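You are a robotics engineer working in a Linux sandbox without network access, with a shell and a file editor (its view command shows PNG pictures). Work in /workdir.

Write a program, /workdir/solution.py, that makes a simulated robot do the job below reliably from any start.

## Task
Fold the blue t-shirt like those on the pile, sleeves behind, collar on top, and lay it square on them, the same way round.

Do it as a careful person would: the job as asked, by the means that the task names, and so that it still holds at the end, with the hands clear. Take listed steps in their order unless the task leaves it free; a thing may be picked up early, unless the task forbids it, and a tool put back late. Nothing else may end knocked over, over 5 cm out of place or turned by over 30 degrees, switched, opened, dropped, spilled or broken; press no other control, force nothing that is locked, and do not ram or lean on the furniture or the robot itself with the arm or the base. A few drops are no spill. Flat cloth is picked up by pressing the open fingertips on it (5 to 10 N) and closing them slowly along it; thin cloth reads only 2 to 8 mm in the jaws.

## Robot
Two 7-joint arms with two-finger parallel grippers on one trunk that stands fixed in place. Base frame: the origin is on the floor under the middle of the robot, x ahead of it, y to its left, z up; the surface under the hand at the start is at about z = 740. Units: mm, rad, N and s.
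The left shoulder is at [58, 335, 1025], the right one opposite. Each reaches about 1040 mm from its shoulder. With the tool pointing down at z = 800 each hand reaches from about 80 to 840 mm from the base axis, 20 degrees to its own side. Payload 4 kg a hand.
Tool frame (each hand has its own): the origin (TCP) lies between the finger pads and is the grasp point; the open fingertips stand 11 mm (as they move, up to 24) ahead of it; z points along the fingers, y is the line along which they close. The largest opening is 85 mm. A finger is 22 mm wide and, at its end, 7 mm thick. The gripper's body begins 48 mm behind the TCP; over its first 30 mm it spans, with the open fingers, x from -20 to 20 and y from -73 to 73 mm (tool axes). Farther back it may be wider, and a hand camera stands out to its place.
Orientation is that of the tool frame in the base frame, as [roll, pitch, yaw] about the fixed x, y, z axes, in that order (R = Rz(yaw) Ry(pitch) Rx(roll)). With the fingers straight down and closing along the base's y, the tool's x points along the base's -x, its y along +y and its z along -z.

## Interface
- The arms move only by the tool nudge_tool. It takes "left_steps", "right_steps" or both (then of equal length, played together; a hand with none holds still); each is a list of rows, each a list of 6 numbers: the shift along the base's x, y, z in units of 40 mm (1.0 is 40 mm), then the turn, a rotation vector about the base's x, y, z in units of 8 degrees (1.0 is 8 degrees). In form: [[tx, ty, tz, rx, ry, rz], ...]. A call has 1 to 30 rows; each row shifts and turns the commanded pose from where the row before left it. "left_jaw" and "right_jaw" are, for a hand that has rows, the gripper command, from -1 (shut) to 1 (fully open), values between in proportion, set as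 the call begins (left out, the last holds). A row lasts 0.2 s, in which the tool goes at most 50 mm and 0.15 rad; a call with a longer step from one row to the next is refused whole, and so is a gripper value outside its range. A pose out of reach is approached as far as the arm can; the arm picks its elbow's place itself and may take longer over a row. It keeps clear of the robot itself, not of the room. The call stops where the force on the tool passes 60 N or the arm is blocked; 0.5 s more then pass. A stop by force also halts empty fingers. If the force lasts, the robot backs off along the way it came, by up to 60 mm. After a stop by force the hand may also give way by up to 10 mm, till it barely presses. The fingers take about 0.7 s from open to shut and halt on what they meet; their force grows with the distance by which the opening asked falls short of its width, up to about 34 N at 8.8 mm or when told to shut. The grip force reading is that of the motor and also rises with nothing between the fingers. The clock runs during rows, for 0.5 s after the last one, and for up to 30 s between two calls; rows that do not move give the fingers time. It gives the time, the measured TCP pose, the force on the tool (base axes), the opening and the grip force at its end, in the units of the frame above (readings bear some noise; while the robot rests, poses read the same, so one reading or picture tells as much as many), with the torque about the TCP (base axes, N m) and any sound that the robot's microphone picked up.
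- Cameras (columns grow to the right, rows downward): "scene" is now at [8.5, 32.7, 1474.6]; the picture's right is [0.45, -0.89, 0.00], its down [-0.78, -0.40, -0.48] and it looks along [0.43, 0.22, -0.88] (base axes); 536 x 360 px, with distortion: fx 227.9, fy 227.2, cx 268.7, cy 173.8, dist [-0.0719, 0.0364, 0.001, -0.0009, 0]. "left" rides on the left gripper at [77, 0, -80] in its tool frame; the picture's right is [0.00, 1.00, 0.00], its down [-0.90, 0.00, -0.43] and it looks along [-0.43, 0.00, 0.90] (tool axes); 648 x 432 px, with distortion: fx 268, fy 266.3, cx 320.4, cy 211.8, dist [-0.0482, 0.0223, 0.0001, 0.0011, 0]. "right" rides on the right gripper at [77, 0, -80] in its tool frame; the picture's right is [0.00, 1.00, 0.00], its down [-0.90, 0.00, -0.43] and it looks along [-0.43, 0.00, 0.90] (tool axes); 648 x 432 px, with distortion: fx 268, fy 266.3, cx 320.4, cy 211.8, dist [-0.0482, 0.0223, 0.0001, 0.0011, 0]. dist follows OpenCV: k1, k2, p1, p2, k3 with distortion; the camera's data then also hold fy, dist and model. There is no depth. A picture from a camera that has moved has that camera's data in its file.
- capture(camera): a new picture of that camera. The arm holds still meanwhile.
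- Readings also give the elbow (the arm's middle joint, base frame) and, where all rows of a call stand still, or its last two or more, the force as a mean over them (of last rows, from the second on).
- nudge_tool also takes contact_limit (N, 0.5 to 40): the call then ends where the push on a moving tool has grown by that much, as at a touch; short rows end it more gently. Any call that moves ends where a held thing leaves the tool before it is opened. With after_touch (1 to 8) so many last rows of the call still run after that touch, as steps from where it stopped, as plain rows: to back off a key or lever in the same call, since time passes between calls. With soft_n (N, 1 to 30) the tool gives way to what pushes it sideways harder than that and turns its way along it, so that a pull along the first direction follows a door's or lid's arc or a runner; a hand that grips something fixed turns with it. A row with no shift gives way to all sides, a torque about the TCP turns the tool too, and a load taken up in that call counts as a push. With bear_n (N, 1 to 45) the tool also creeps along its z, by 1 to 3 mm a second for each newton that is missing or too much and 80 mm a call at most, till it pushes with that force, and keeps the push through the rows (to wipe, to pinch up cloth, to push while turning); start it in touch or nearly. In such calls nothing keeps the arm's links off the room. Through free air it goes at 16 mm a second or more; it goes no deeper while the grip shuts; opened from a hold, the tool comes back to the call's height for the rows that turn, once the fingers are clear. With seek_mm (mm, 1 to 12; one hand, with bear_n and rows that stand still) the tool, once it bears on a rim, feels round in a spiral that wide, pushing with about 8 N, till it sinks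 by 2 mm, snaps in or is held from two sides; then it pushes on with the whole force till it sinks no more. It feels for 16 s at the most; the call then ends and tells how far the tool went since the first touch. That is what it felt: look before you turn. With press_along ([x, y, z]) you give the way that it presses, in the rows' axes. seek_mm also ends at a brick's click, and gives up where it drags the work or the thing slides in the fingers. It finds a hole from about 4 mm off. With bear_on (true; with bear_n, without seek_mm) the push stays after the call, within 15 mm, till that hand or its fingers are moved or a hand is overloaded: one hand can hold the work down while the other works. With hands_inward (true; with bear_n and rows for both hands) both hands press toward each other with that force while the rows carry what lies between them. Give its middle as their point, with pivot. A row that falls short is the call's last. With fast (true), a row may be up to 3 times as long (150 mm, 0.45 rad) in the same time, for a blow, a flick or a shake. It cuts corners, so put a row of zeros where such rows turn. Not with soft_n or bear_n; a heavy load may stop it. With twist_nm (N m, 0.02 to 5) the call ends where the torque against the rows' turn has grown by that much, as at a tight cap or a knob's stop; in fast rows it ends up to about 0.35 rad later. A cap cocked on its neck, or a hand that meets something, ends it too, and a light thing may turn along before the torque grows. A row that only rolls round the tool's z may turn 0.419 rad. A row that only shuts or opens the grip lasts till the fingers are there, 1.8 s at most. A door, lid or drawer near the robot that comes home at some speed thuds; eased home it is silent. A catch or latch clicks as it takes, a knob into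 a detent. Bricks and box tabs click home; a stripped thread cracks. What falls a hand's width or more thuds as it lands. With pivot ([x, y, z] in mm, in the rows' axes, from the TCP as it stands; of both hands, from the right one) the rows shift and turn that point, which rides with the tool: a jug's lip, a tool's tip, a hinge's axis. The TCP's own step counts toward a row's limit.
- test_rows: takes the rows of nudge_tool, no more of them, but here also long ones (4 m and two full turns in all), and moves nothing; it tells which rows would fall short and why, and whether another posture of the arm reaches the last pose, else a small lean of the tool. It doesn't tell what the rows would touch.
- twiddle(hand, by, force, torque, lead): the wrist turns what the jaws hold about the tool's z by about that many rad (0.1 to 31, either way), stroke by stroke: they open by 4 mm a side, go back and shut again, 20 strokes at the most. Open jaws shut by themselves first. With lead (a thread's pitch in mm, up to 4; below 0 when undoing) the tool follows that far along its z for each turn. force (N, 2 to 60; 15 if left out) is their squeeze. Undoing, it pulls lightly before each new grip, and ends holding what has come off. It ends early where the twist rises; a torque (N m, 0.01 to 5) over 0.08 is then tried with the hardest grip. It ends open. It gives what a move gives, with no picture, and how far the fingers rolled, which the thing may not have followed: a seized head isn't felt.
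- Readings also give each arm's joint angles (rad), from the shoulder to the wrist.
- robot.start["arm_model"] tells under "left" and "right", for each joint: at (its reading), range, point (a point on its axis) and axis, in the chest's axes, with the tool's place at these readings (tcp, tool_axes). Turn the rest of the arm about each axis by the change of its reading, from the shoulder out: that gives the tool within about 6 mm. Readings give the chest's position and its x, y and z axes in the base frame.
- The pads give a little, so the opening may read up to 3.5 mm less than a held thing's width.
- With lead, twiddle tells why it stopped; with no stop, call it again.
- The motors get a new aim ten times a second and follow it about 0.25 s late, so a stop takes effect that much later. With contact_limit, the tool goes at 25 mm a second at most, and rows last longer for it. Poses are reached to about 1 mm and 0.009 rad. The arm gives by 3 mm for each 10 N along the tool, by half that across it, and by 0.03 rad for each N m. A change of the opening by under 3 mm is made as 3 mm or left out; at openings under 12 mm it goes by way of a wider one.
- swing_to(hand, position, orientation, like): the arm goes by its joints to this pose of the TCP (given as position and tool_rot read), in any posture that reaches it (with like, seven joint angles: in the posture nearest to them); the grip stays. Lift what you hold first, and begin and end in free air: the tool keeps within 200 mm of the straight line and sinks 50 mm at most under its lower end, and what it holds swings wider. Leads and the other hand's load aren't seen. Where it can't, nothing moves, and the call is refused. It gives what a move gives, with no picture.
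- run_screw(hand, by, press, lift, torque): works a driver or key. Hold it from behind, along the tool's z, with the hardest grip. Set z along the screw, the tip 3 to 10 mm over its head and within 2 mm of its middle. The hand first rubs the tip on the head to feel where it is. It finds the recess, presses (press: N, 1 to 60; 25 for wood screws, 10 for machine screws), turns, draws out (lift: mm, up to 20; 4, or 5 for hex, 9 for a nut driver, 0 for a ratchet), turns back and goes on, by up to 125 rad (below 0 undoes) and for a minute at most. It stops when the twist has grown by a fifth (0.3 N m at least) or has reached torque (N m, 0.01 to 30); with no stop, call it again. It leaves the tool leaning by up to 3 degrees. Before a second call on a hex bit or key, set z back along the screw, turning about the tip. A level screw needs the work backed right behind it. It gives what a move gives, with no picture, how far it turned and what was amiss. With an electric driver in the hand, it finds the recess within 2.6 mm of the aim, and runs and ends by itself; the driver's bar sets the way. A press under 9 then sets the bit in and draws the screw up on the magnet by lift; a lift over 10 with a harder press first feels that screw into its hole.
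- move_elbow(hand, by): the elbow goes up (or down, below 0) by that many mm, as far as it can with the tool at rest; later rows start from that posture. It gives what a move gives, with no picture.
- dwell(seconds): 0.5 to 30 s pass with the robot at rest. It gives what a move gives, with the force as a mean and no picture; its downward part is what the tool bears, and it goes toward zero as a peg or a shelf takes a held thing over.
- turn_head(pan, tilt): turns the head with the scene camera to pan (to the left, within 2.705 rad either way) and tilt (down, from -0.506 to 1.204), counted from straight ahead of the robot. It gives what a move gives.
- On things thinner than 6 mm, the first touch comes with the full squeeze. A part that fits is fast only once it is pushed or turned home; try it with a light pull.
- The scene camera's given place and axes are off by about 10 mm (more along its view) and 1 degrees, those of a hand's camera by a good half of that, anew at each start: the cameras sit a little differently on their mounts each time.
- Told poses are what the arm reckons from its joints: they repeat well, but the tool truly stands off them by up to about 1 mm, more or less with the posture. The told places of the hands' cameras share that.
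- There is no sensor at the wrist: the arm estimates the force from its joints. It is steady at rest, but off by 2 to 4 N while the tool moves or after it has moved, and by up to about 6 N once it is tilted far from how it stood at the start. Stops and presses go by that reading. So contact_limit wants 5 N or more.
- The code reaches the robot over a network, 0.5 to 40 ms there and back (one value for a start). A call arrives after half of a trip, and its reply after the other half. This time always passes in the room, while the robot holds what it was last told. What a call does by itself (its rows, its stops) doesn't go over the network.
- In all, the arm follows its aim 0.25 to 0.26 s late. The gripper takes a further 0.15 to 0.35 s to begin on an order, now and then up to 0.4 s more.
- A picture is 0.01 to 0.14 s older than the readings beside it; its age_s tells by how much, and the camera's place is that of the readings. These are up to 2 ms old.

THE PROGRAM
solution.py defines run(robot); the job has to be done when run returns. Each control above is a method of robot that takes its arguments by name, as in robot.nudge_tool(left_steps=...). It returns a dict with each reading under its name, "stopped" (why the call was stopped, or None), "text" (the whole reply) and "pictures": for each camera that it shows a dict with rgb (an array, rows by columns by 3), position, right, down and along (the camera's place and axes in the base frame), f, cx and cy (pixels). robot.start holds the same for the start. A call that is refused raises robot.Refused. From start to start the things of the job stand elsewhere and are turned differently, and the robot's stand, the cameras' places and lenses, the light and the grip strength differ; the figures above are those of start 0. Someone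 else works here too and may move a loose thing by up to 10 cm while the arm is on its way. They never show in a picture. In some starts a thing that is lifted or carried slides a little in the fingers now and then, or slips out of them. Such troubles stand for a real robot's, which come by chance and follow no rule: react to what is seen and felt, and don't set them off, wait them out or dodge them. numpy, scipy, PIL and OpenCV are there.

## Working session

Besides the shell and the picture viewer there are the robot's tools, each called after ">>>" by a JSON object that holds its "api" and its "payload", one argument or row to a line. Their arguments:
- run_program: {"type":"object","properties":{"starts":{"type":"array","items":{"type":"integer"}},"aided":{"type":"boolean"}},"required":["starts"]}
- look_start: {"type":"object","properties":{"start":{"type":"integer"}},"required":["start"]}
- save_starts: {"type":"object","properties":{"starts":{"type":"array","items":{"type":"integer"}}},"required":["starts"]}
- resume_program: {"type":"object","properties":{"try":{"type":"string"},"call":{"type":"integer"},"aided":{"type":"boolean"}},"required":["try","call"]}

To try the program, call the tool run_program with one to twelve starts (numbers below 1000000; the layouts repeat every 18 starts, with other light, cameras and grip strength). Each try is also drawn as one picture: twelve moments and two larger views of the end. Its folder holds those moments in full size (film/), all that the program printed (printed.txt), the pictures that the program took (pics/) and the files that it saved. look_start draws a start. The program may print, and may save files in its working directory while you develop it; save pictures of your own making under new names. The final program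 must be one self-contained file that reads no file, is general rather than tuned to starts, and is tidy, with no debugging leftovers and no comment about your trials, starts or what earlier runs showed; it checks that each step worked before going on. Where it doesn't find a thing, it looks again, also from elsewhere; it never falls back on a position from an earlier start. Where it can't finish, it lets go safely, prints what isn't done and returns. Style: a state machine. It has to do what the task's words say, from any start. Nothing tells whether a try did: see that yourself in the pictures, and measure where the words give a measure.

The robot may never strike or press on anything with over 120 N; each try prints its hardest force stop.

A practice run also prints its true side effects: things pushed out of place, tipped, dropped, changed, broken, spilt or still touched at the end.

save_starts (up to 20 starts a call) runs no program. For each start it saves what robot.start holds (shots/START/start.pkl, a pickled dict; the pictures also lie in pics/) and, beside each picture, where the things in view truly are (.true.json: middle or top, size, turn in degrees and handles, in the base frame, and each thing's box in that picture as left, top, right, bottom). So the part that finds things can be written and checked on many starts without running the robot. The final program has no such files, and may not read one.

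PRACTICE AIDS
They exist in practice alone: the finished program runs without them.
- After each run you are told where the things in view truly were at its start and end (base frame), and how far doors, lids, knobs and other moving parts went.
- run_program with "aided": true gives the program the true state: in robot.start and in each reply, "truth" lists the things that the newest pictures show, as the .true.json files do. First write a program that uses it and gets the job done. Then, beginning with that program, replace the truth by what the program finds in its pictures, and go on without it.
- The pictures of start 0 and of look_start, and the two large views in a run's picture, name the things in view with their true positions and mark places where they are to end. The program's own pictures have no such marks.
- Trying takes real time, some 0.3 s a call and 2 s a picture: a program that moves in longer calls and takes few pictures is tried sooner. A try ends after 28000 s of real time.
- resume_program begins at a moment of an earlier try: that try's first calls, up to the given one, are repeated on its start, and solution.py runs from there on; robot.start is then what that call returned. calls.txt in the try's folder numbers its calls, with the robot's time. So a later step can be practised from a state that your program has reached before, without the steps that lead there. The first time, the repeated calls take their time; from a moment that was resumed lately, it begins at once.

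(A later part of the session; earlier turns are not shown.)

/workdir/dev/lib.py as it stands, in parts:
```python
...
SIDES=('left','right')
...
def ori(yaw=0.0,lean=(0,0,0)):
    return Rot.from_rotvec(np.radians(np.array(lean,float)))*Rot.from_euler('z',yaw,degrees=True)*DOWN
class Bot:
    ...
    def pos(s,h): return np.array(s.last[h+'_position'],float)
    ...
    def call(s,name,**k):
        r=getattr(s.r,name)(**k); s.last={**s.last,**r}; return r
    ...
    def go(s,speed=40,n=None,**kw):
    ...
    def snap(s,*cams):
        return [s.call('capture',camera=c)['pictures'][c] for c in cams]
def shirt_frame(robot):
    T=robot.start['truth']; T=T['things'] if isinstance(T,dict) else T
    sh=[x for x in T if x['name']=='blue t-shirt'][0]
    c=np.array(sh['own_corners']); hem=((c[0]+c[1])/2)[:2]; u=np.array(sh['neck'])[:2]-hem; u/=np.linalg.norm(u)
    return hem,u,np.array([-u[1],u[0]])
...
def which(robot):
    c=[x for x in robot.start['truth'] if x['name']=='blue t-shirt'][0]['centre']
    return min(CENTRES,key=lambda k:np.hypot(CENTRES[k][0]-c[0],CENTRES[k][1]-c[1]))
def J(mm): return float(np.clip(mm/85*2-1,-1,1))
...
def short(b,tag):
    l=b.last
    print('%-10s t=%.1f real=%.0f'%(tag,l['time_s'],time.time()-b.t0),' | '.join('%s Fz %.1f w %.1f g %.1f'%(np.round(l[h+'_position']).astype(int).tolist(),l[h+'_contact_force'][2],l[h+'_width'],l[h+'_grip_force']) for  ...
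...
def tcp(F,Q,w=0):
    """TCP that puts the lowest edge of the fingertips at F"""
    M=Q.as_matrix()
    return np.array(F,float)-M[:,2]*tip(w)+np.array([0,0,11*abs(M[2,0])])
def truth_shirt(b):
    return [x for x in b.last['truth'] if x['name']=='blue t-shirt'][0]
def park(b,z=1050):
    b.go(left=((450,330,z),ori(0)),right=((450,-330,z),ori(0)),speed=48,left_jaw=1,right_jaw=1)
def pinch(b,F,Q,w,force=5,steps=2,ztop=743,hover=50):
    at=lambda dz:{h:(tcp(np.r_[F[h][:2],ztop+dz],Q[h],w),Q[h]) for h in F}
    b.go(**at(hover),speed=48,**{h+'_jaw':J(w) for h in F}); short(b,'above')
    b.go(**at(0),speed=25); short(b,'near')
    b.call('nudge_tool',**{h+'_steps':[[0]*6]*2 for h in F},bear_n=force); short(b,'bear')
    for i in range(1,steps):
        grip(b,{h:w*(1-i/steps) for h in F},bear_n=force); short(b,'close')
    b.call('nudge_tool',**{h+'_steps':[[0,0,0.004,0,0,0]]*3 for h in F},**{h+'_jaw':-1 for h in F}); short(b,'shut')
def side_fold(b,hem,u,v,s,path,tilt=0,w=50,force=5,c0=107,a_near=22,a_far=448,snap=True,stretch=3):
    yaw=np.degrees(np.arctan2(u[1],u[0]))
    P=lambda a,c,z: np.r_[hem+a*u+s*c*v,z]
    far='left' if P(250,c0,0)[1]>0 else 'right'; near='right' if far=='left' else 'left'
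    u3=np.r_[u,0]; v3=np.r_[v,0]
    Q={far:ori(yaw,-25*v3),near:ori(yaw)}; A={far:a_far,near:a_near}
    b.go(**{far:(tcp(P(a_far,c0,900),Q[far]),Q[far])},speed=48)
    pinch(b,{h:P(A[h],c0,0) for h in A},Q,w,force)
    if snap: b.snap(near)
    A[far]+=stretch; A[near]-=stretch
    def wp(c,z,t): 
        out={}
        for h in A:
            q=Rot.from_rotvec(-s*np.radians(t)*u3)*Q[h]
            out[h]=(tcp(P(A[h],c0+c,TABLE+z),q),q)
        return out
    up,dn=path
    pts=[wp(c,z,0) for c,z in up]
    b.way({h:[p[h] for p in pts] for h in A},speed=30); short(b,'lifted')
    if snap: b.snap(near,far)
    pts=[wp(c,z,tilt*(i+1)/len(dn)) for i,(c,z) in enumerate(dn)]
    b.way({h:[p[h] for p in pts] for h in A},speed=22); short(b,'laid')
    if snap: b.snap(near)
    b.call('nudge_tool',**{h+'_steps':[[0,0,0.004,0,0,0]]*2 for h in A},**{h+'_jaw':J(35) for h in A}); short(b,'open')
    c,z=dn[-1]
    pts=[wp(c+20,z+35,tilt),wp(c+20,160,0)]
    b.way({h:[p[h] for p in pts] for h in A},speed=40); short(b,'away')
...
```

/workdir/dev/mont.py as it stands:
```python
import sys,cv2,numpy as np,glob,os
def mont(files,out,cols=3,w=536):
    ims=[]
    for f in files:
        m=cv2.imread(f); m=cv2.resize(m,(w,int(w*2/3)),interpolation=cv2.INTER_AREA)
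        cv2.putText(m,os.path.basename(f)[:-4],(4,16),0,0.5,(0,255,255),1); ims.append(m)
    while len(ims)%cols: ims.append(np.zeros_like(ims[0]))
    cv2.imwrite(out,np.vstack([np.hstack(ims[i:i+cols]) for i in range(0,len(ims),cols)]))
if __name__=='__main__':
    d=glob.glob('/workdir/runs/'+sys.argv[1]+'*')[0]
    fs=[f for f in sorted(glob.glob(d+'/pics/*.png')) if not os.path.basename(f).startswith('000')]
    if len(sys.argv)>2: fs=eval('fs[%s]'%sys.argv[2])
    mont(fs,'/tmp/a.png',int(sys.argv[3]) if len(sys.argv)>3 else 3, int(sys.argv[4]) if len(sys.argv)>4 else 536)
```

View /tmp/b.png

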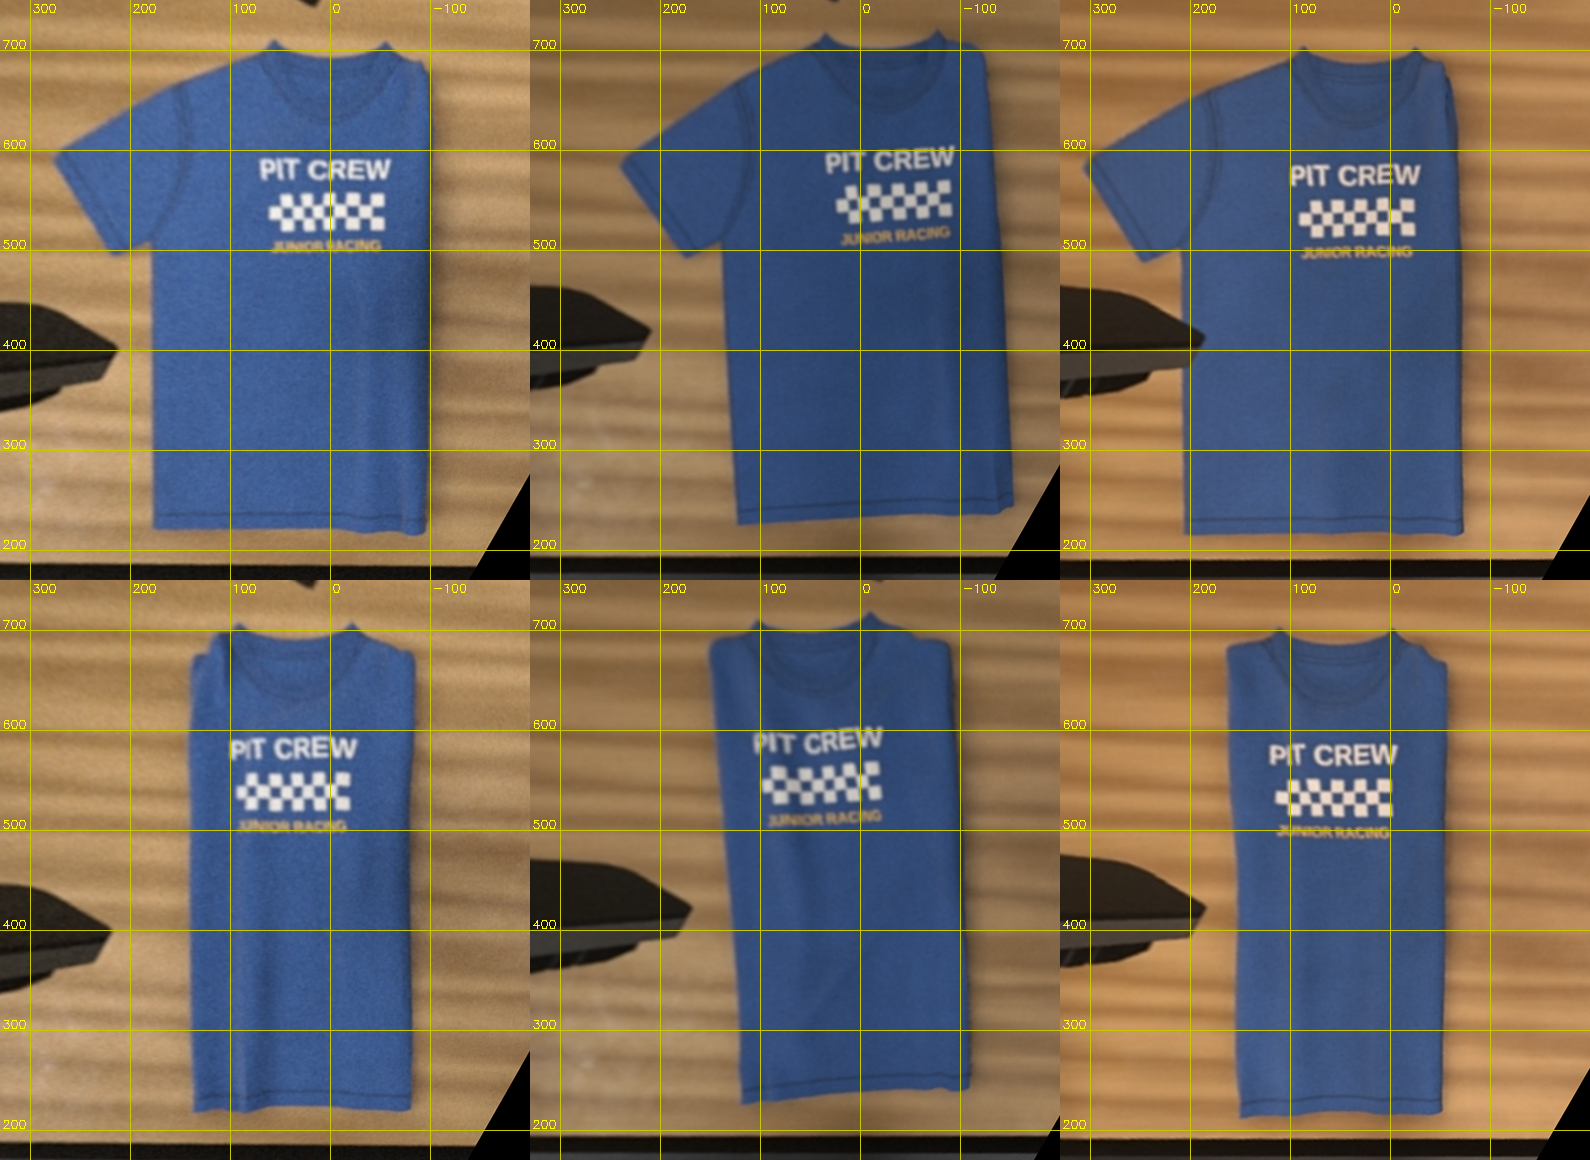

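```bash
cd /workdir/dev; python3 - <<'EOF'
s=open('lib.py').read()
s=s.replace("[[0,0,0.004,0,0,0]]*3 for h in F}","[[0,0,0.004,0,0,0]] for h in F}").replace("[[0,0,0.004,0,0,0]]*2 for h in A}","[[0,0,0.004,0,0,0]] for h in A}")
s+='''
def last_fold(b,hem,u,v,half,pile,mode,w,inset,force,a_mid=240):
    yaw=np.degrees(np.arctan2(u[1],u[0])); u3=np.r_[u,0]
    S={'left':1,'right':-1}
    if mode=='along': Q0={'left':ori(90,(-50,0,0)),'right':ori(90)}
    else: Q0={'left':ori(0,(-10,0,0)),'right':ori(0,(10,0,0))}
    def pose(o,ang,a,c,z,tilt=0,extra=0):
        R=Rot.from_euler('z',ang,degrees=True); out={}
        for h in SIDES:
            q=R*Rot.from_euler('y',-tilt,degrees=True)*(Rot.from_euler('x',-extra,degrees=True) if h=='left' else Rot.identity())*Q0[h]
            out[h]=(tcp(np.r_[o,0]+R.apply([a,S[h]*c,z]),q),q)
        return out
    c=half-inset
    p=pose(hem,yaw,a_mid,c+60,900); b.go(**p,speed=48)
    Q={h:p[h][1] for h in SIDES}
    pinch(b,{h:hem+a_mid*u+S[h]*c*v for h in SIDES},Q,w,force,ztop=747)
    b.snap('left','right')
    ex=0 if mode=='along' else 40
    if mode!='along': c+=10
    def way(pts,speed): b.way({h:[p[h] for p in pts] for h in SIDES},speed=speed)
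    way([pose(hem,yaw,a_mid,c+2,850,0,ex/2)],20); short(b,'half up'); b.snap('left','right','scene')
    way([pose(hem,yaw,a_mid,c+2,1060,0,ex)],25); short(b,'up'); b.snap('left','right','scene')
    pc=np.array(pile['centre'][:2]); pa=pile['yaw']+90; top=802
    way([pose(pc,pa,135,c+2,1060,0,ex+15)],25); short(b,'over'); b.snap('scene')
    way([pose(pc,pa,125,c+2,top+240,0,ex+15),pose(pc,pa,20,c+2,top+130,10,ex+5),pose(pc,pa,-85,c+2,top+30,25,ex),pose(pc,pa,-105,c+2,top+18,35,ex)],20); short(b,'laid')
    b.snap('left','right','scene')
    b.call('nudge_tool',**{h+'_steps':[[0,0,0.004,0,0,0]] for h in SIDES},**{h+'_jaw':J(35) for h in SIDES}); short(b,'open')
    way([pose(pc,pa,-125,c+25,top+50,35,ex),pose(pc,pa,-125,c+60,top+200,0,ex)],35); short(b,'away')
    b.go(left=((450,150,1050),ori(0)),right=((pc[0]+20,pc[1],1050),ori(0)),speed=48,left_jaw=1,right_jaw=1); b.snap('right')
    b.go(right=((pc[0]+20,pc[1]+200,880),ori(-90,(45,0,0))),speed=48) if False else None
'''
open('lib.py','w').write(s)
EOF
cat > e4.py <<'EOF'
def run(robot):
    b=Bot(robot); k=which(robot)
    hem,u,v=shirt_frame(robot)
    pile=max([x for x in robot.start['truth'] if x['name'].startswith('folded')],key=lambda x:x['centre'][2])
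    b.call('turn_head',pan=-0.2,tilt=1.05)
    path,tilt=([(-10,30),(-170,170)],[(-100,100),(-20,20),(0,12)]),35
    side_fold(b,hem,u,v,-1,path,tilt,snap=False)
    b.snap('scene')
    t=truth_shirt(b); c=np.array(t['own_corners'])[:,:2]
    d=c[3]-c[0]; ang=np.arctan2(d[1],d[0])-np.arctan2(91,386)
    u=np.array([np.cos(ang),np.sin(ang)]); v=np.array([-u[1],u[0]]); hem=c[0]-182.5*v
    side_fold(b,hem,u,v,1,path,tilt,snap=False)
    park(b,950); b.snap('scene'); t=truth_shirt(b); print(t)
    c=np.array(t['corners'])[:,:2]; hem=(c[0]+c[1])/2; u=(c[2]+c[3])/2-hem; u/=np.linalg.norm(u); v=np.array([-u[1],u[0]])
    half=((c[0]-c[1])@v+(c[3]-c[2])@v)/4
    mode,w,inset,force={14:('along',50,25,5),7:('along',70,35,7),9:('across',60,10,5)}[k]
    last_fold(b,hem,u,v,half,pile,mode,w,inset,force)
    print(truth_shirt(b))
EOF
cat lib.py e4.py > ../solution.py
```

```text
(no output)
```

>>> {"api": "run_program", "payload": {
  "starts": [7,9,14],
  "aided": true
}}

```text
start 7: the program ran to its end; ended at 81 s after 51 calls; force stops 0; side effects: none; picture: runs/006_start7/film.png
truly, at the start (base frame, mm): blue t-shirt middle [481.0, 38.0, 742.0], its own corners (two of the hem, then the upper outer ends) [[222.0, 221.0, 742.0], [221.0, -144.0, 743.0], [607.0, -236.0, 743.0], [608.0, 312.0, 743.0]], the middle of its top edge [705.0, 38.0, 742.0], 100% lying open; folded blue t-shirt middle [393.0, -487.0, 792.0], turned -88.0 degrees; folded blue t-shirt middle [399.0, -490.0, 771.0], turned -87.0 degrees; folded blue t-shirt middle [403.0, -486.0, 750.0], turned -89.0 degrees
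truly, at the end (base frame, mm): blue t-shirt middle [482.0, 30.0, 746.0], its own corners (two of the hem, then the upper outer ends) [[225.0, 80.0, 742.0], [229.0, -32.0, 741.0], [607.0, 62.0, 741.0], [607.0, -4.0, 745.0]], the middle of its top edge [702.0, 36.0, 742.0], 58% lying open; folded blue t-shirt middle [393.0, -487.0, 792.0], turned -88.0 degrees; folded blue t-shirt middle [399.0, -490.0, 771.0], turned -87.0 degrees; folded blue t-shirt middle [403.0, -486.0, 750.0], turned -89.0 degrees
  t=36.4 real=180 [660, 120, 765] Fz 3.5 w 50.4 g 0.9 | [243, 117, 763] Fz 4.6 w 50.4 g 0.8 
close      t=38.5 real=195 [661, 119, 768] Fz 5.7 w 22.0 g 0.5 | [243, 118, 766] Fz 5.4 w 23.7 g 1.4 
shut       t=44.0 real=255 [660, 119, 768] Fz 5.8 w 5.2 g 8.9 | [243, 118, 767] Fz 6.1 w 4.3 g 11.0 
lifted     t=47.1 real=296 [663, -47, 934] Fz 0.3 w 5.2 g 9.1 | [241, -54, 931] Fz 0.3 w 4.3 g 10.8 
laid       t=51.1 real=342 [661, 132, 774] Fz 0.6 w 4.8 g 7.9 | [240, 131, 772] Fz 0.9 w 4.1 g 10.2 
open       t=52.2 real=351 [661, 132, 774] Fz 1.1 w 34.9 g 0.0 | [240, 131, 772] Fz 1.9 w 35.1 g 0.1 
away       t=54.8 real=361 [662, 142, 926] Fz -1.7 w 34.9 g 0.1 | [239, 137, 924] Fz -1.7 w 35.1 g 0.1 
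{'name': 'blue t-shirt', 'centre': [482.0, 30.0, 746.0], 'corners': [[226.0, 136.0, 753.0], [226.0, -84.0, 748.0], [685.0, -82.0, 748.0], [684.0, 133.0, 741.0]], 'top_z': 763.0, 'own_corners': [[225.0, 80.0, 742.0], [229.0, -32.0, 741.0], [607.0, 62.0, 741.0], [607.0, -4.0, 745.0]], 'lies_open': 0.58, 'neck': [702.0, 36.0, 742.0]}
above      t=63.3 real=375 [466, 133, 852] Fz 0.9 w 70.0 g 0.1 | [464, -75, 855] Fz 0.2 w 70.4 g 0.2 
near       t=64.0 real=377 [466, 128, 830] Fz 1.0 w 70.0 g 0.0 | [465, -70, 838] Fz -0.3 w 70.4 g 0.0 
bear       t=64.9 real=378 [466, 124, 826] Fz 1.2 w 70.0 g 0.1 | [465, -70, 832] Fz -0.3 w 70.4 g 0.1 
close      t=66.2 real=380 [466, 123, 825] Fz 2.0 w 35.1 g 0.0 | [465, -70, 832] Fz -0.3 w 35.1 g 0.0 
shut       t=67.5 real=383 [466, 123, 825] Fz 1.7 w 0.0 g 30.8 | [465, -70, 832] Fz -1.1 w 0.0 g 29.6 
half up    t=68.3 real=387 [466, 122, 842] Fz 0.9 w 0.0 g 31.0 | [464, -66, 840] Fz -0.4 w 0.0 g 29.7 
up         t=69.7 real=395 [466, 121, 939] Fz 0.6 w 0.0 g 30.6 | [463, -61, 914] Fz -1.0 w 0.0 g 30.6 
over       t=70.5 real=402 [469, 98, 945] Fz 0.1 w 0.0 g 31.0 | [463, -74, 918] Fz -0.7 w 0.0 g 29.7 
laid       t=74.1 real=415 [346, 55, 832] Fz 2.1 w 0.0 g 31.3 | [325, -97, 792] Fz -0.4 w 0.0 g 30.0 
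open       t=75.5 real=420 [346, 55, 832] Fz 2.0 w 34.9 g 0.1 | [325, -97, 792] Fz -0.4 w 34.9 g 0.2 
away       t=77.1 real=423 [327, -31, 840] Fz 2.3 w 34.9 g 0.0 | [317, -164, 803] Fz -0.8 w 34.9 g 0.1 
{'name': 'blue t-shirt', 'centre': [482.0, 30.0, 746.0], 'corners': [[226.0, 136.0, 753.0], [226.0, -84.0, 748.0], [685.0, -82.0, 748.0], [684.0, 133.0, 741.0]], 'top_z': 763.0, 'own_corners': [[225.0, 80.0, 742.0], [229.0, -32.0, 741.0], [607.0, 62.0, 741.0], [607.0, -4.0, 745.0]], 'lies_open': 0.58, 'neck': [702.0, 36.0, 742.0]}

start 9: the program ran to its end; ended at 85 s after 50 calls; force stops 0; side effects: none; picture: runs/006_start9/film.png
truly, at the start (base frame, mm): blue t-shirt middle [483.0, 36.0, 742.0], its own corners (two of the hem, then the upper outer ends) [[214.0, 205.0, 742.0], [233.0, -160.0, 743.0], [624.0, -232.0, 743.0], [596.0, 316.0, 743.0]], the middle of its top edge [707.0, 47.0, 742.0], 100% lying open; folded blue t-shirt middle [434.0, -402.0, 792.0], turned -100.0 degrees; folded blue t-shirt middle [435.0, -415.0, 771.0], turned -99.0 degrees; folded blue t-shirt middle [441.0, -412.0, 750.0], turned -101.0 degrees
truly, at the end (base frame, mm): blue t-shirt middle [421.0, -389.0, 805.0], its own corners (two of the hem, then the upper outer ends) [[515.0, -302.0, 778.0], [469.0, -529.0, 760.0], [490.0, -504.0, 803.0], [524.0, -309.0, 801.0]], the middle of its top edge [550.0, -416.0, 804.0], 37% lying open; folded blue t-shirt middle [434.0, -402.0, 792.0], turned -100.0 degrees; folded blue t-shirt middle [435.0, -415.0, 771.0], turned -99.0 degrees; folded blue t-shirt middle [441.0, -412.0, 750.0], turned -101.0 degrees
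3.4 w 50.0 g 0.4 | [242, 102, 764] Fz 3.8 w 50.0 g 0.3 
close      t=36.0 real=184 [659, 129, 769] Fz 6.2 w 24.9 g 0.4 | [241, 103, 766] Fz 5.0 w 23.9 g 0.8 
shut       t=41.5 real=237 [659, 129, 769] Fz 5.8 w 4.4 g 23.0 | [242, 102, 767] Fz 4.4 w 6.5 g 2.6 
lifted     t=43.8 real=264 [670, -39, 932] Fz 0.4 w 4.4 g 23.2 | [249, -68, 931] Fz -1.2 w 4.4 g 23.0 
laid       t=47.6 real=315 [658, 142, 774] Fz 1.2 w 4.0 g 21.9 | [237, 116, 771] Fz -0.2 w 4.4 g 22.9 
open       t=49.0 real=327 [658, 141, 774] Fz 1.9 w 34.4 g 0.1 | [237, 116, 772] Fz -0.1 w 35.1 g 0.0 
away       t=51.6 real=335 [657, 151, 926] Fz 0.6 w 34.8 g 0.0 | [237, 122, 923] Fz -0.7 w 35.1 g 0.0 
{'name': 'blue t-shirt', 'centre': [483.0, 30.0, 746.0], 'corners': [[222.0, 121.0, 751.0], [233.0, -95.0, 742.0], [692.0, -63.0, 743.0], [678.0, 147.0, 747.0]], 'top_z': 763.0, 'own_corners': [[224.0, 57.0, 742.0], [232.0, -40.0, 741.0], [601.0, 71.0, 741.0], [614.0, -9.0, 746.0]], 'lies_open': 0.57, 'neck': [703.0, 48.0, 742.0]}
above      t=58.5 real=344 [461, 129, 815] Fz -0.2 w 60.4 g 0.1 | [473, -71, 815] Fz -0.4 w 60.0 g 0.1 
near       t=59.4 real=347 [460, 128, 765] Fz 0.3 w 60.4 g 0.1 | [473, -71, 765] Fz -0.7 w 60.0 g 0.2 
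bear       t=60.4 real=354 [461, 128, 765] Fz 5.5 w 60.8 g 0.7 | [473, -71, 764] Fz 5.1 w 60.8 g 1.5 
close      t=61.7 real=373 [462, 129, 767] Fz 3.6 w 30.4 g 1.4 | [475, -73, 766] Fz 5.3 w 30.4 g 2.2 
shut       t=63.6 real=403 [462, 126, 768] Fz 6.3 w 4.8 g 14.0 | [474, -70, 767] Fz 4.2 w 4.0 g 22.7 
half up    t=65.5 real=425 [458, 146, 868] Fz -1.4 w 3.6 g 23.3 | [473, -82, 871] Fz -1.8 w 4.0 g 22.7 
up         t=67.9 real=465 [459, 155, 1075] Fz -1.5 w 3.6 g 22.7 | [473, -84, 1084] Fz -1.1 w 4.0 g 22.4 
over       t=72.3 real=532 [586, -297, 1068] Fz -1.1 w 3.6 g 22.7 | [549, -536, 1084] Fz -1.0 w 3.6 g 23.0 
laid       t=77.4 real=582 [345, -258, 842] Fz -0.5 w 3.6 g 22.5 | [310, -497, 852] Fz 0.0 w 3.6 g 23.0 
open       t=80.2 real=614 [347, -252, 840] Fz -0.2 w 35.5 g 0.0 | [310, -502, 852] Fz -0.3 w 34.8 g 0.1 
away       t=81.4 real=618 [329, -230, 871] Fz -0.6 w 35.5 g 0.0 | [292, -508, 866] Fz -0.2 w 34.8 g 0.0 
{'name': 'blue t-shirt', 'centre': [421.0, -389.0, 805.0], 'corners': [[297.0, -483.0, 812.0], [479.0, -568.0, 785.0], [540.0, -282.0, 762.0], [323.0, -263.0, 808.0]], 'top_z': 846.0, 'own_corners': [[515.0, -302.0, 778.0], [469.0, -529.0, 760.0], [490.0, -504.0, 803.0], [524.0, -309.0, 801.0]], 'lies_open': 0.37, 'neck': [550.0, -416.0, 804.0]}

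start 14: the program ran to its end; ended at 87 s after 51 calls; force stops 0; side effects: none; picture: runs/006_start14/film.png
truly, at the start (base frame, mm): blue t-shirt middle [465.0, 61.0, 742.0], its own corners (two of the hem, then the upper outer ends) [[206.0, 244.0, 742.0], [205.0, -121.0, 743.0], [591.0, -213.0, 742.0], [592.0, 335.0, 743.0]], the middle of its top edge [689.0, 61.0, 742.0], 100% lying open; folded blue t-shirt middle [403.0, -443.0, 792.0], turned -97.0 degrees; folded blue t-shirt middle [404.0, -454.0, 771.0], turned -95.0 degrees; folded blue t-shirt middle [410.0, -451.0, 750.0], turned -98.0 degrees
truly, at the end (base frame, mm): blue t-shirt middle [371.0, 16.0, 758.0], its own corners (two of the hem, then the upper outer ends) [[457.0, 88.0, 746.0], [430.0, -47.0, 741.0], [431.0, -26.0, 756.0], [416.0, -3.0, 748.0]], the middle of its top edge [486.0, 20.0, 742.0], 28% lying open; folded blue t-shirt middle [403.0, -443.0, 792.0], turned -97.0 degrees; folded blue t-shirt middle [404.0, -454.0, 771.0], turned -95.0 degrees; folded blue t-shirt middle [410.0, -451.0, 750.0], turned -98.0 degrees
l=183 [648, 146, 765] Fz 3.1 w 50.5 g 0.5 | [228, 145, 764] Fz 4.5 w 50.2 g 0.3 
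close      t=34.5 real=195 [648, 146, 767] Fz 5.4 w 22.8 g 0.8 | [228, 146, 766] Fz 5.0 w 22.8 g 0.4 
shut       t=40.0 real=252 [648, 147, 768] Fz 4.3 w 4.9 g 39.7 | [229, 146, 767] Fz 4.6 w 6.1 g 15.1 
lifted     t=42.5 real=283 [646, -24, 932] Fz -0.3 w 4.9 g 39.2 | [224, -25, 932] Fz -0.1 w 6.1 g 14.9 
laid       t=45.7 real=326 [647, 158, 774] Fz -0.6 w 4.6 g 40.2 | [226, 159, 771] Fz 0.2 w 4.6 g 40.2 
open       t=46.8 real=336 [647, 159, 774] Fz -1.4 w 35.3 g 0.1 | [225, 159, 772] Fz 1.9 w 35.7 g 0.1 
away       t=48.8 real=343 [648, 166, 927] Fz 1.6 w 35.3 g 0.1 | [225, 165, 924] Fz -0.3 w 35.7 g 0.1 
{'name': 'blue t-shirt', 'centre': [466.0, 58.0, 747.0], 'corners': [[210.0, 162.0, 747.0], [214.0, -53.0, 752.0], [668.0, -53.0, 744.0], [677.0, 154.0, 759.0]], 'top_z': 765.0, 'own_corners': [[210.0, 117.0, 742.0], [214.0, -26.0, 741.0], [590.0, 92.0, 741.0], [595.0, 12.0, 745.0]], 'lies_open': 0.56, 'neck': [687.0, 65.0, 742.0]}
above      t=57.8 real=355 [452, 148, 819] Fz -3.3 w 50.5 g 0.1 | [451, -29, 817] Fz 0.0 w 50.2 g 0.0 
near       t=58.8 real=366 [453, 149, 769] Fz -2.1 w 50.5 g 0.1 | [451, -27, 768] Fz 1.5 w 50.2 g 0.3 
bear       t=59.7 real=381 [453, 145, 766] Fz -0.5 w 50.5 g 0.0 | [451, -27, 767] Fz 2.8 w 50.2 g 0.2 
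close      t=65.2 real=440 [453, 141, 766] Fz 9.6 w 24.3 g 0.3 | [451, -26, 770] Fz 4.0 w 22.8 g 1.1 
shut       t=70.7 real=530 [452, 140, 767] Fz 8.5 w 7.2 g 27.9 | [451, -26, 770] Fz 4.2 w 8.4 g 20.9 
half up    t=72.5 real=554 [454, 153, 870] Fz -2.2 w 7.2 g 26.9 | [451, -31, 872] Fz -0.2 w 8.4 g 21.0 
up         t=74.2 real=572 [453, 154, 988] Fz -4.0 w 7.2 g 27.4 | [449, -30, 966] Fz -0.4 w 8.4 g 21.2 
over       t=75.2 real=585 [463, 108, 997] Fz -1.5 w 7.2 g 27.6 | [453, -65, 974] Fz 0.0 w 8.4 g 20.7 
laid       t=79.2 real=621 [341, 84, 880] Fz -3.3 w 6.8 g 27.3 | [316, -67, 846] Fz 1.2 w 8.4 g 21.2 
open       t=80.4 real=635 [341, 84, 880] Fz -3.4 w 35.0 g 0.2 | [316, -68, 846] Fz 1.2 w 35.3 g 0.0 
away       t=82.5 real=642 [327, -26, 878] Fz -4.1 w 35.0 g 0.0 | [301, -182, 852] Fz -0.5 w 35.3 g 0.0 
{'name': 'blue t-shirt', 'centre': [371.0, 16.0, 758.0], 'corners': [[270.0, 114.0, 763.0], [266.0, -83.0, 769.0], [471.0, -101.0, 744.0], [466.0, 134.0, 741.0]], 'top_z': 789.0, 'own_corners': [[457.0, 88.0, 746.0], [430.0, -47.0, 741.0], [431.0, -26.0, 756.0], [416.0, -3.0, 748.0]], 'lies_open': 0.28, 'neck': [486.0, 20.0, 742.0]}
```

```bash
cd /workdir/dev; python3 -c "
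from mont import *
for s in (7,9,14):
    fs=[f for f in sorted(glob.glob(f'../runs/006_start{s}/pics/*.png')) if '/000' not in f]
    mont(fs[1:],f'/tmp/a{s}.png',4,470)"
```

```text
(no output)
```

View /tmp/a9.png

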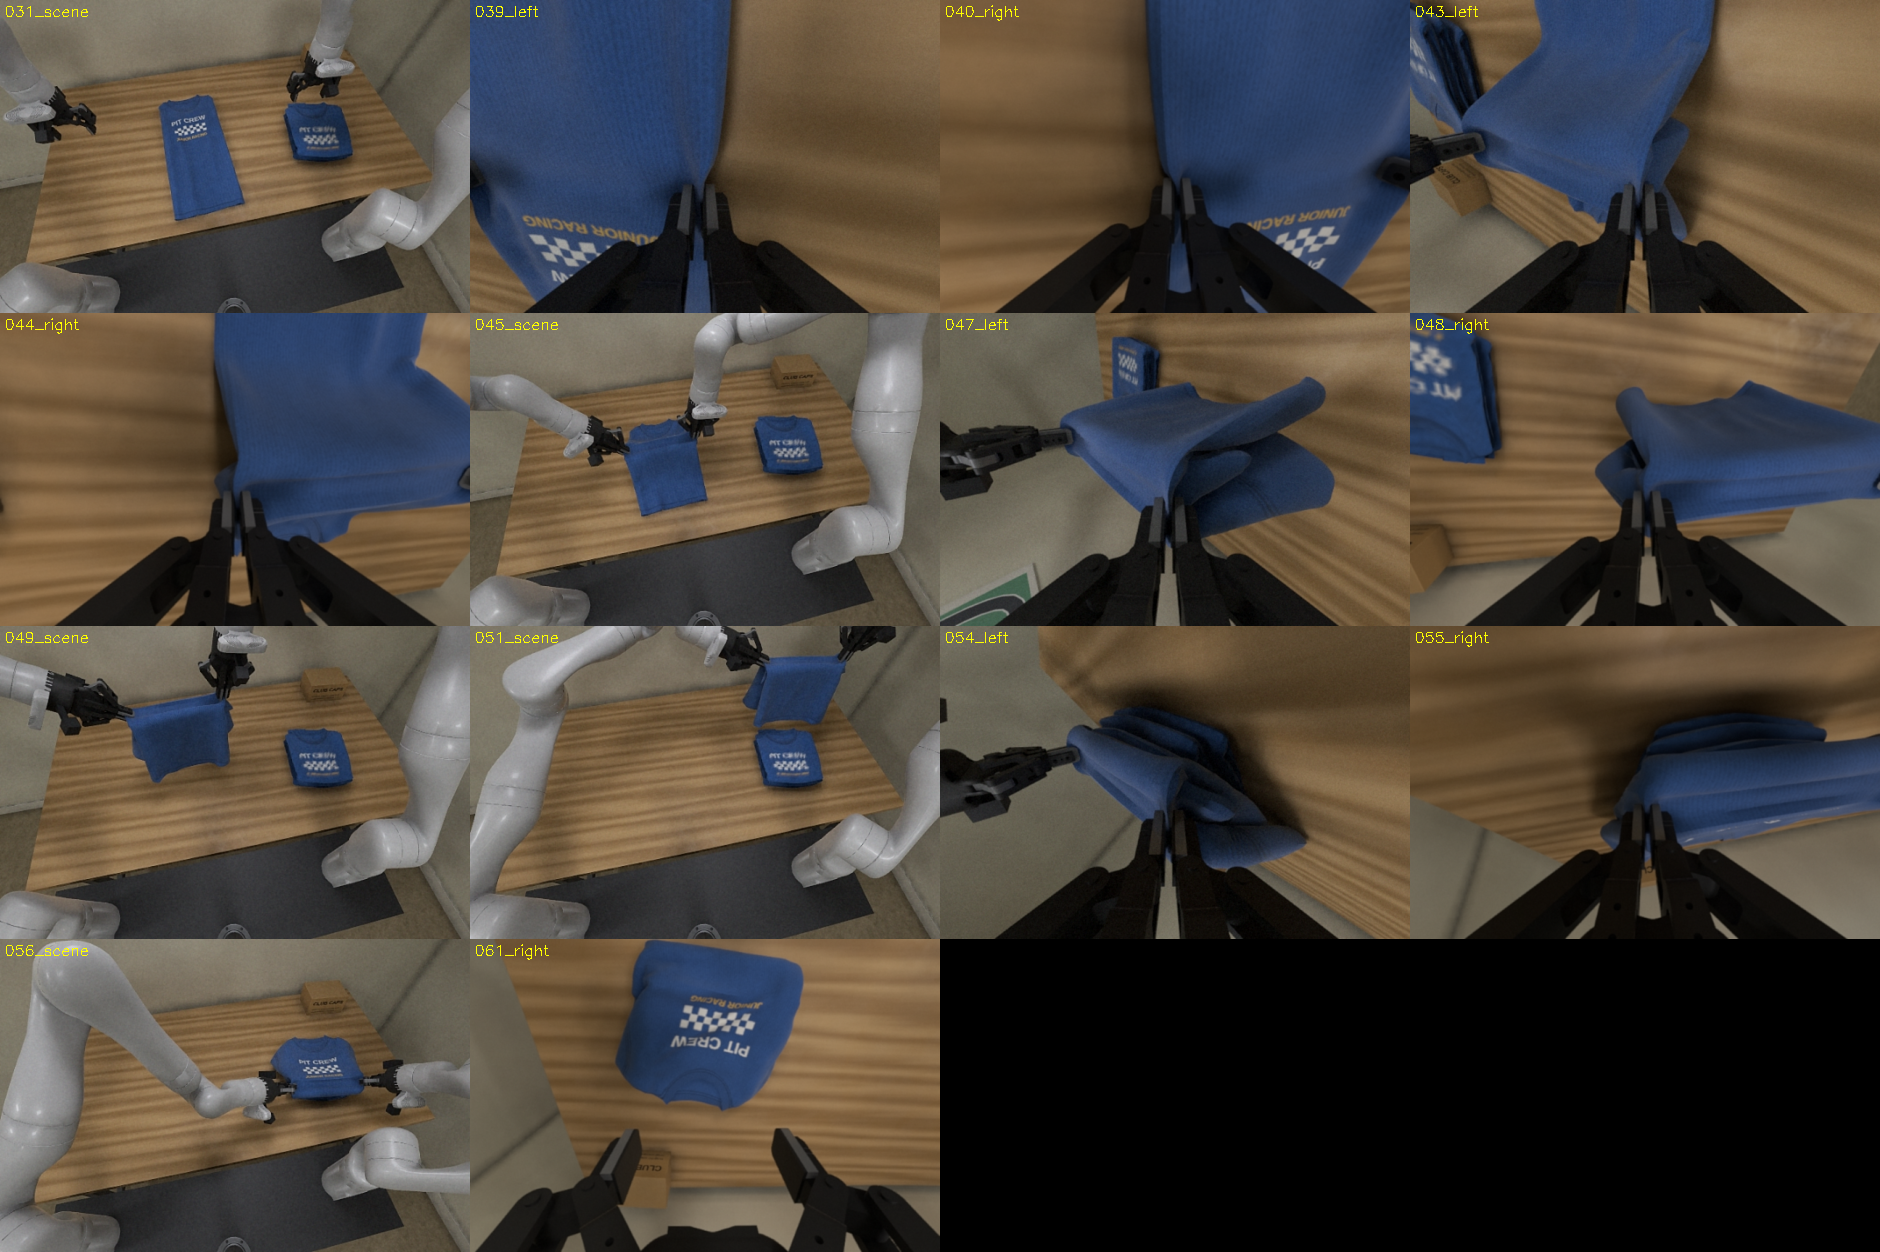

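View /tmp/a14.png

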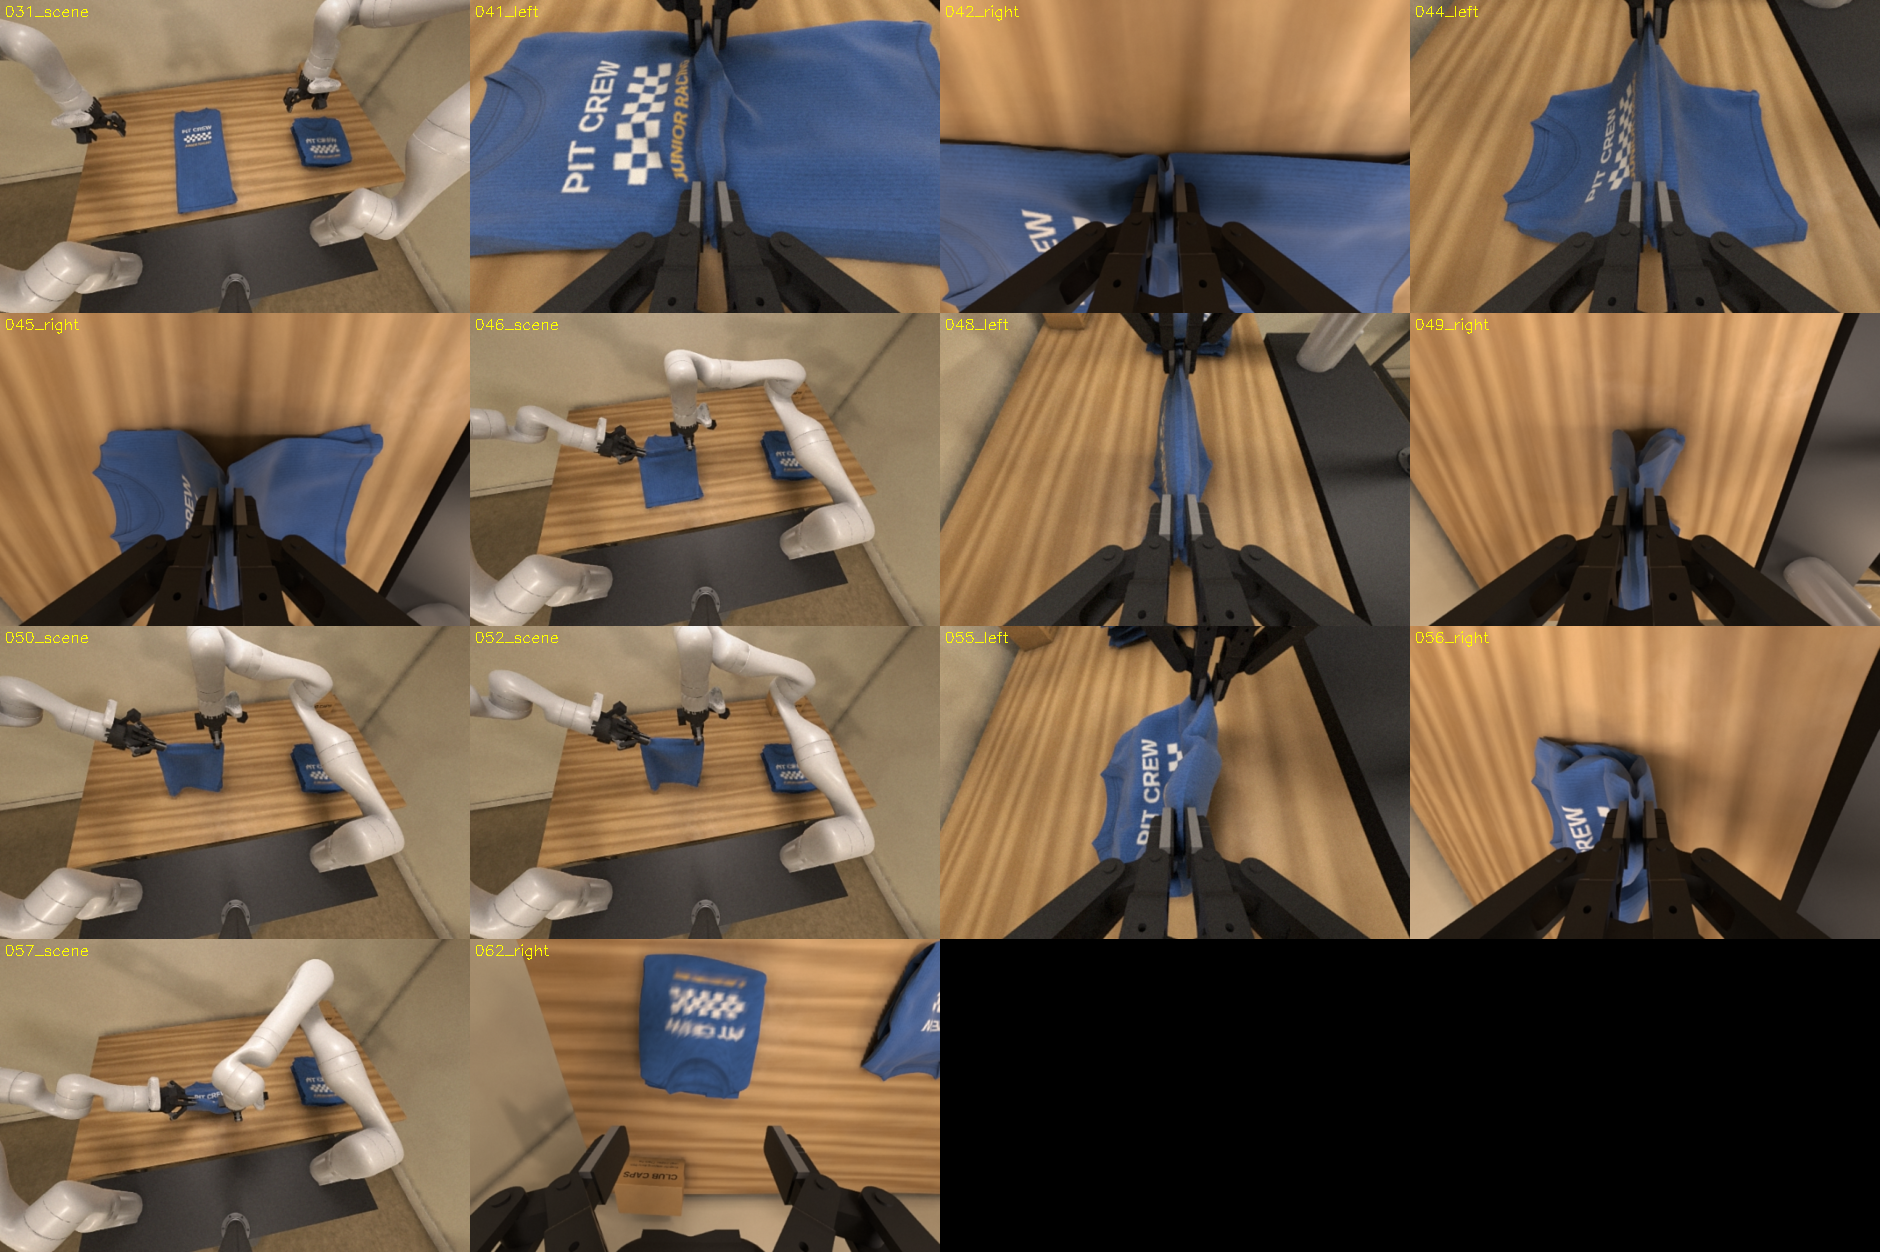

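```bash
cd /workdir/dev; cat > e5.py <<'EOF'
def tail(r):
    return [l for l in r['text'].split('\n') if not l.startswith(('left_','right_','chest','head','time_s'))]
def run(robot):
    b=Bot(robot)
    S={'left':1,'right':-1}
    def pose(Q0,o,ang,a,c,z):
        R=Rot.from_euler('z',ang,degrees=True)
        return {h:(tcp(np.r_[o,0]+R.apply([a,S[h]*c,z]),R*Q0[h]),R*Q0[h]) for h in SIDES}
    def go(tag,p):
        r=b.go(**p,speed=30,left_jaw=-1,right_jaw=-1)
        print(tag,'t',r['time_s'],[np.round(b.pos(h)-p[h][0]).tolist() for h in SIDES],r['stopped'],tail(r))
        print('     ',r['left_joint angles'],r['right_joint angles'])
    for name,Q0 in [('L50in R0out',{'left':ori(90,(-50,0,0)),'right':ori(90)}),
                    ('L50in R40in',{'left':ori(90,(-50,0,0)),'right':ori(-90,(40,0,0))}),
                    ('L60in R20out',{'left':ori(90,(-60,0,0)),'right':ori(90,(20,0,0))})]:
        print(name); park(b)
        go('wide',pose(Q0,(450,50),0,0,150,900))
        go('in',pose(Q0,(450,50),0,0,82,850))
        b.snap('scene')
        go('up',pose(Q0,(450,50),0,0,82,1060))
        go('over',pose(Q0,(540,-450),-7,0,82,1060))
        go('down',pose(Q0,(300,-430),-7,0,82,900))
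        go('wide',pose(Q0,(400,-330),-7,0,150,1000))
EOF
cat lib.py e5.py > ../solution.py
```

```text
(no output)
```

>>> {"api": "run_program", "payload": {
  "starts": [14]
}}

```text
start 14: the program ran to its end; ended at 46 s after 24 calls; force stops 0; side effects: none; picture: runs/007_start14/film.png
truly, at the start (base frame, mm): blue t-shirt middle [465.0, 61.0, 742.0], its own corners (two of the hem, then the upper outer ends) [[206.0, 244.0, 742.0], [205.0, -121.0, 743.0], [591.0, -213.0, 742.0], [592.0, 335.0, 743.0]], the middle of its top edge [689.0, 61.0, 742.0], 100% lying open; folded blue t-shirt middle [403.0, -443.0, 792.0], turned -97.0 degrees; folded blue t-shirt middle [404.0, -454.0, 771.0], turned -95.0 degrees; folded blue t-shirt middle [410.0, -451.0, 750.0], turned -98.0 degrees
truly, at the end (base frame, mm): blue t-shirt middle [465.0, 61.0, 742.0], its own corners (two of the hem, then the upper outer ends) [[206.0, 244.0, 742.0], [205.0, -121.0, 743.0], [591.0, -213.0, 742.0], [592.0, 335.0, 743.0]], the middle of its top edge [689.0, 61.0, 742.0], 100% lying open; folded blue t-shirt middle [403.0, -443.0, 792.0], turned -97.0 degrees; folded blue t-shirt middle [404.0, -454.0, 771.0], turned -95.0 degrees; folded blue t-shirt middle [410.0, -451.0, 750.0], turned -98.0 degrees
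 allow a turn about the tool's z of: [2.443, -5.934]", "right joints allow a turn about the tool's z of: [6.283, 0.0]"]
      [-0.73, 0.763, -0.503, 1.929, -0.766, 1.049, 2.438] [-0.178, 1.686, -2.398, 1.84, 1.482, 2.049, 3.06]
in t 39.9 [[-0.0, 47.0, 33.0], [-1.0, -52.0, 39.0]] None ['right hand out of reach, approached as far as the arm can: row 1 (row 1: joint 6, 7 at its end (1 is at the shoulder); short by 9.0 mm and 0.0 rad)', "left joints allow a turn about the tool's z of: [2.443, -5.934]", "right joints allow a turn about the tool's z of: [6.283, 0.0]"]
      [-0.695, 0.796, -0.518, 1.963, -0.803, 0.969, 2.471] [-0.143, 1.709, -2.389, 1.834, 1.522, 2.047, 3.063]
up t 41.9 [[-0.0, -1.0, 0.0], [-2.0, -5.0, -17.0]] None ['right hand out of reach, approached as far as the arm can: row 7 (row 7: joint 6, 7 at its end (1 is at the shoulder); short by 18.0 mm and 0.0 rad)', "left joints allow a turn about the tool's z of: [2.967, -5.236]", "right joints allow a turn about the tool's z of: [6.283, 0.0]"]
      [-0.668, 0.421, -0.604, 1.826, -0.86, 1.248, 2.072] [-0.026, 1.342, -2.403, 1.485, 1.37, 2.054, 3.063]
over t 42.6 [[-97.0, 473.0, 0.0], [-79.0, 476.0, -17.0]] None ['right hand out of reach, approached as far as the arm can: row 1 (row 1: joint 6, 7 at its end (1 is at the shoulder); short by 10.0 mm and 0.0 rad)', "left joints allow a turn about the tool's z of: [2.967, -5.236]", "right joints allow a turn about the tool's z of: [6.283, 0.0]"]
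      [-0.611, 0.44, -0.623, 1.819, -0.885, 1.197, 2.051] [-0.068, 1.346, -2.416, 1.508, 1.349, 2.058, 3.061]
down t 45.2 [[58.0, 186.0, 66.0], [73.0, 213.0, 66.0]] None ['right hand out of reach, approached as far as the arm can: row 10 (row 10: joint 6, 7 at its end (1 is at the shoulder); short by 27.0 mm and 0.0 rad)', "left joints allow a turn about the tool's z of: [3.142, -5.411]", "right joints allow a turn about the tool's z of: [6.283, 0.0]"]
      [-0.014, 0.667, -0.829, 1.981, -1.356, 0.421, 2.309] [-0.724, 1.525, -2.566, 2.011, 0.983, 2.051, 3.065]
wide t 45.9 [[-42.0, 16.0, -29.0], [-19.0, 178.0, -34.0]] None ['right hand out of reach, approached as far as the arm can: row 1 (row 1: joint 6, 7 at its end (1 is at the shoulder); short by 24.0 mm and 0.0 rad)', "left joints allow a turn about the tool's z of: [3.142, -5.411]", "right joints allow a turn about the tool's z of: [6.283, 0.0]"]
      [0.0, 0.658, -0.799, 1.946, -1.292, 0.456, 2.241] [-0.731, 1.525, -2.567, 2.014, 0.979, 2.051, 3.06]
```

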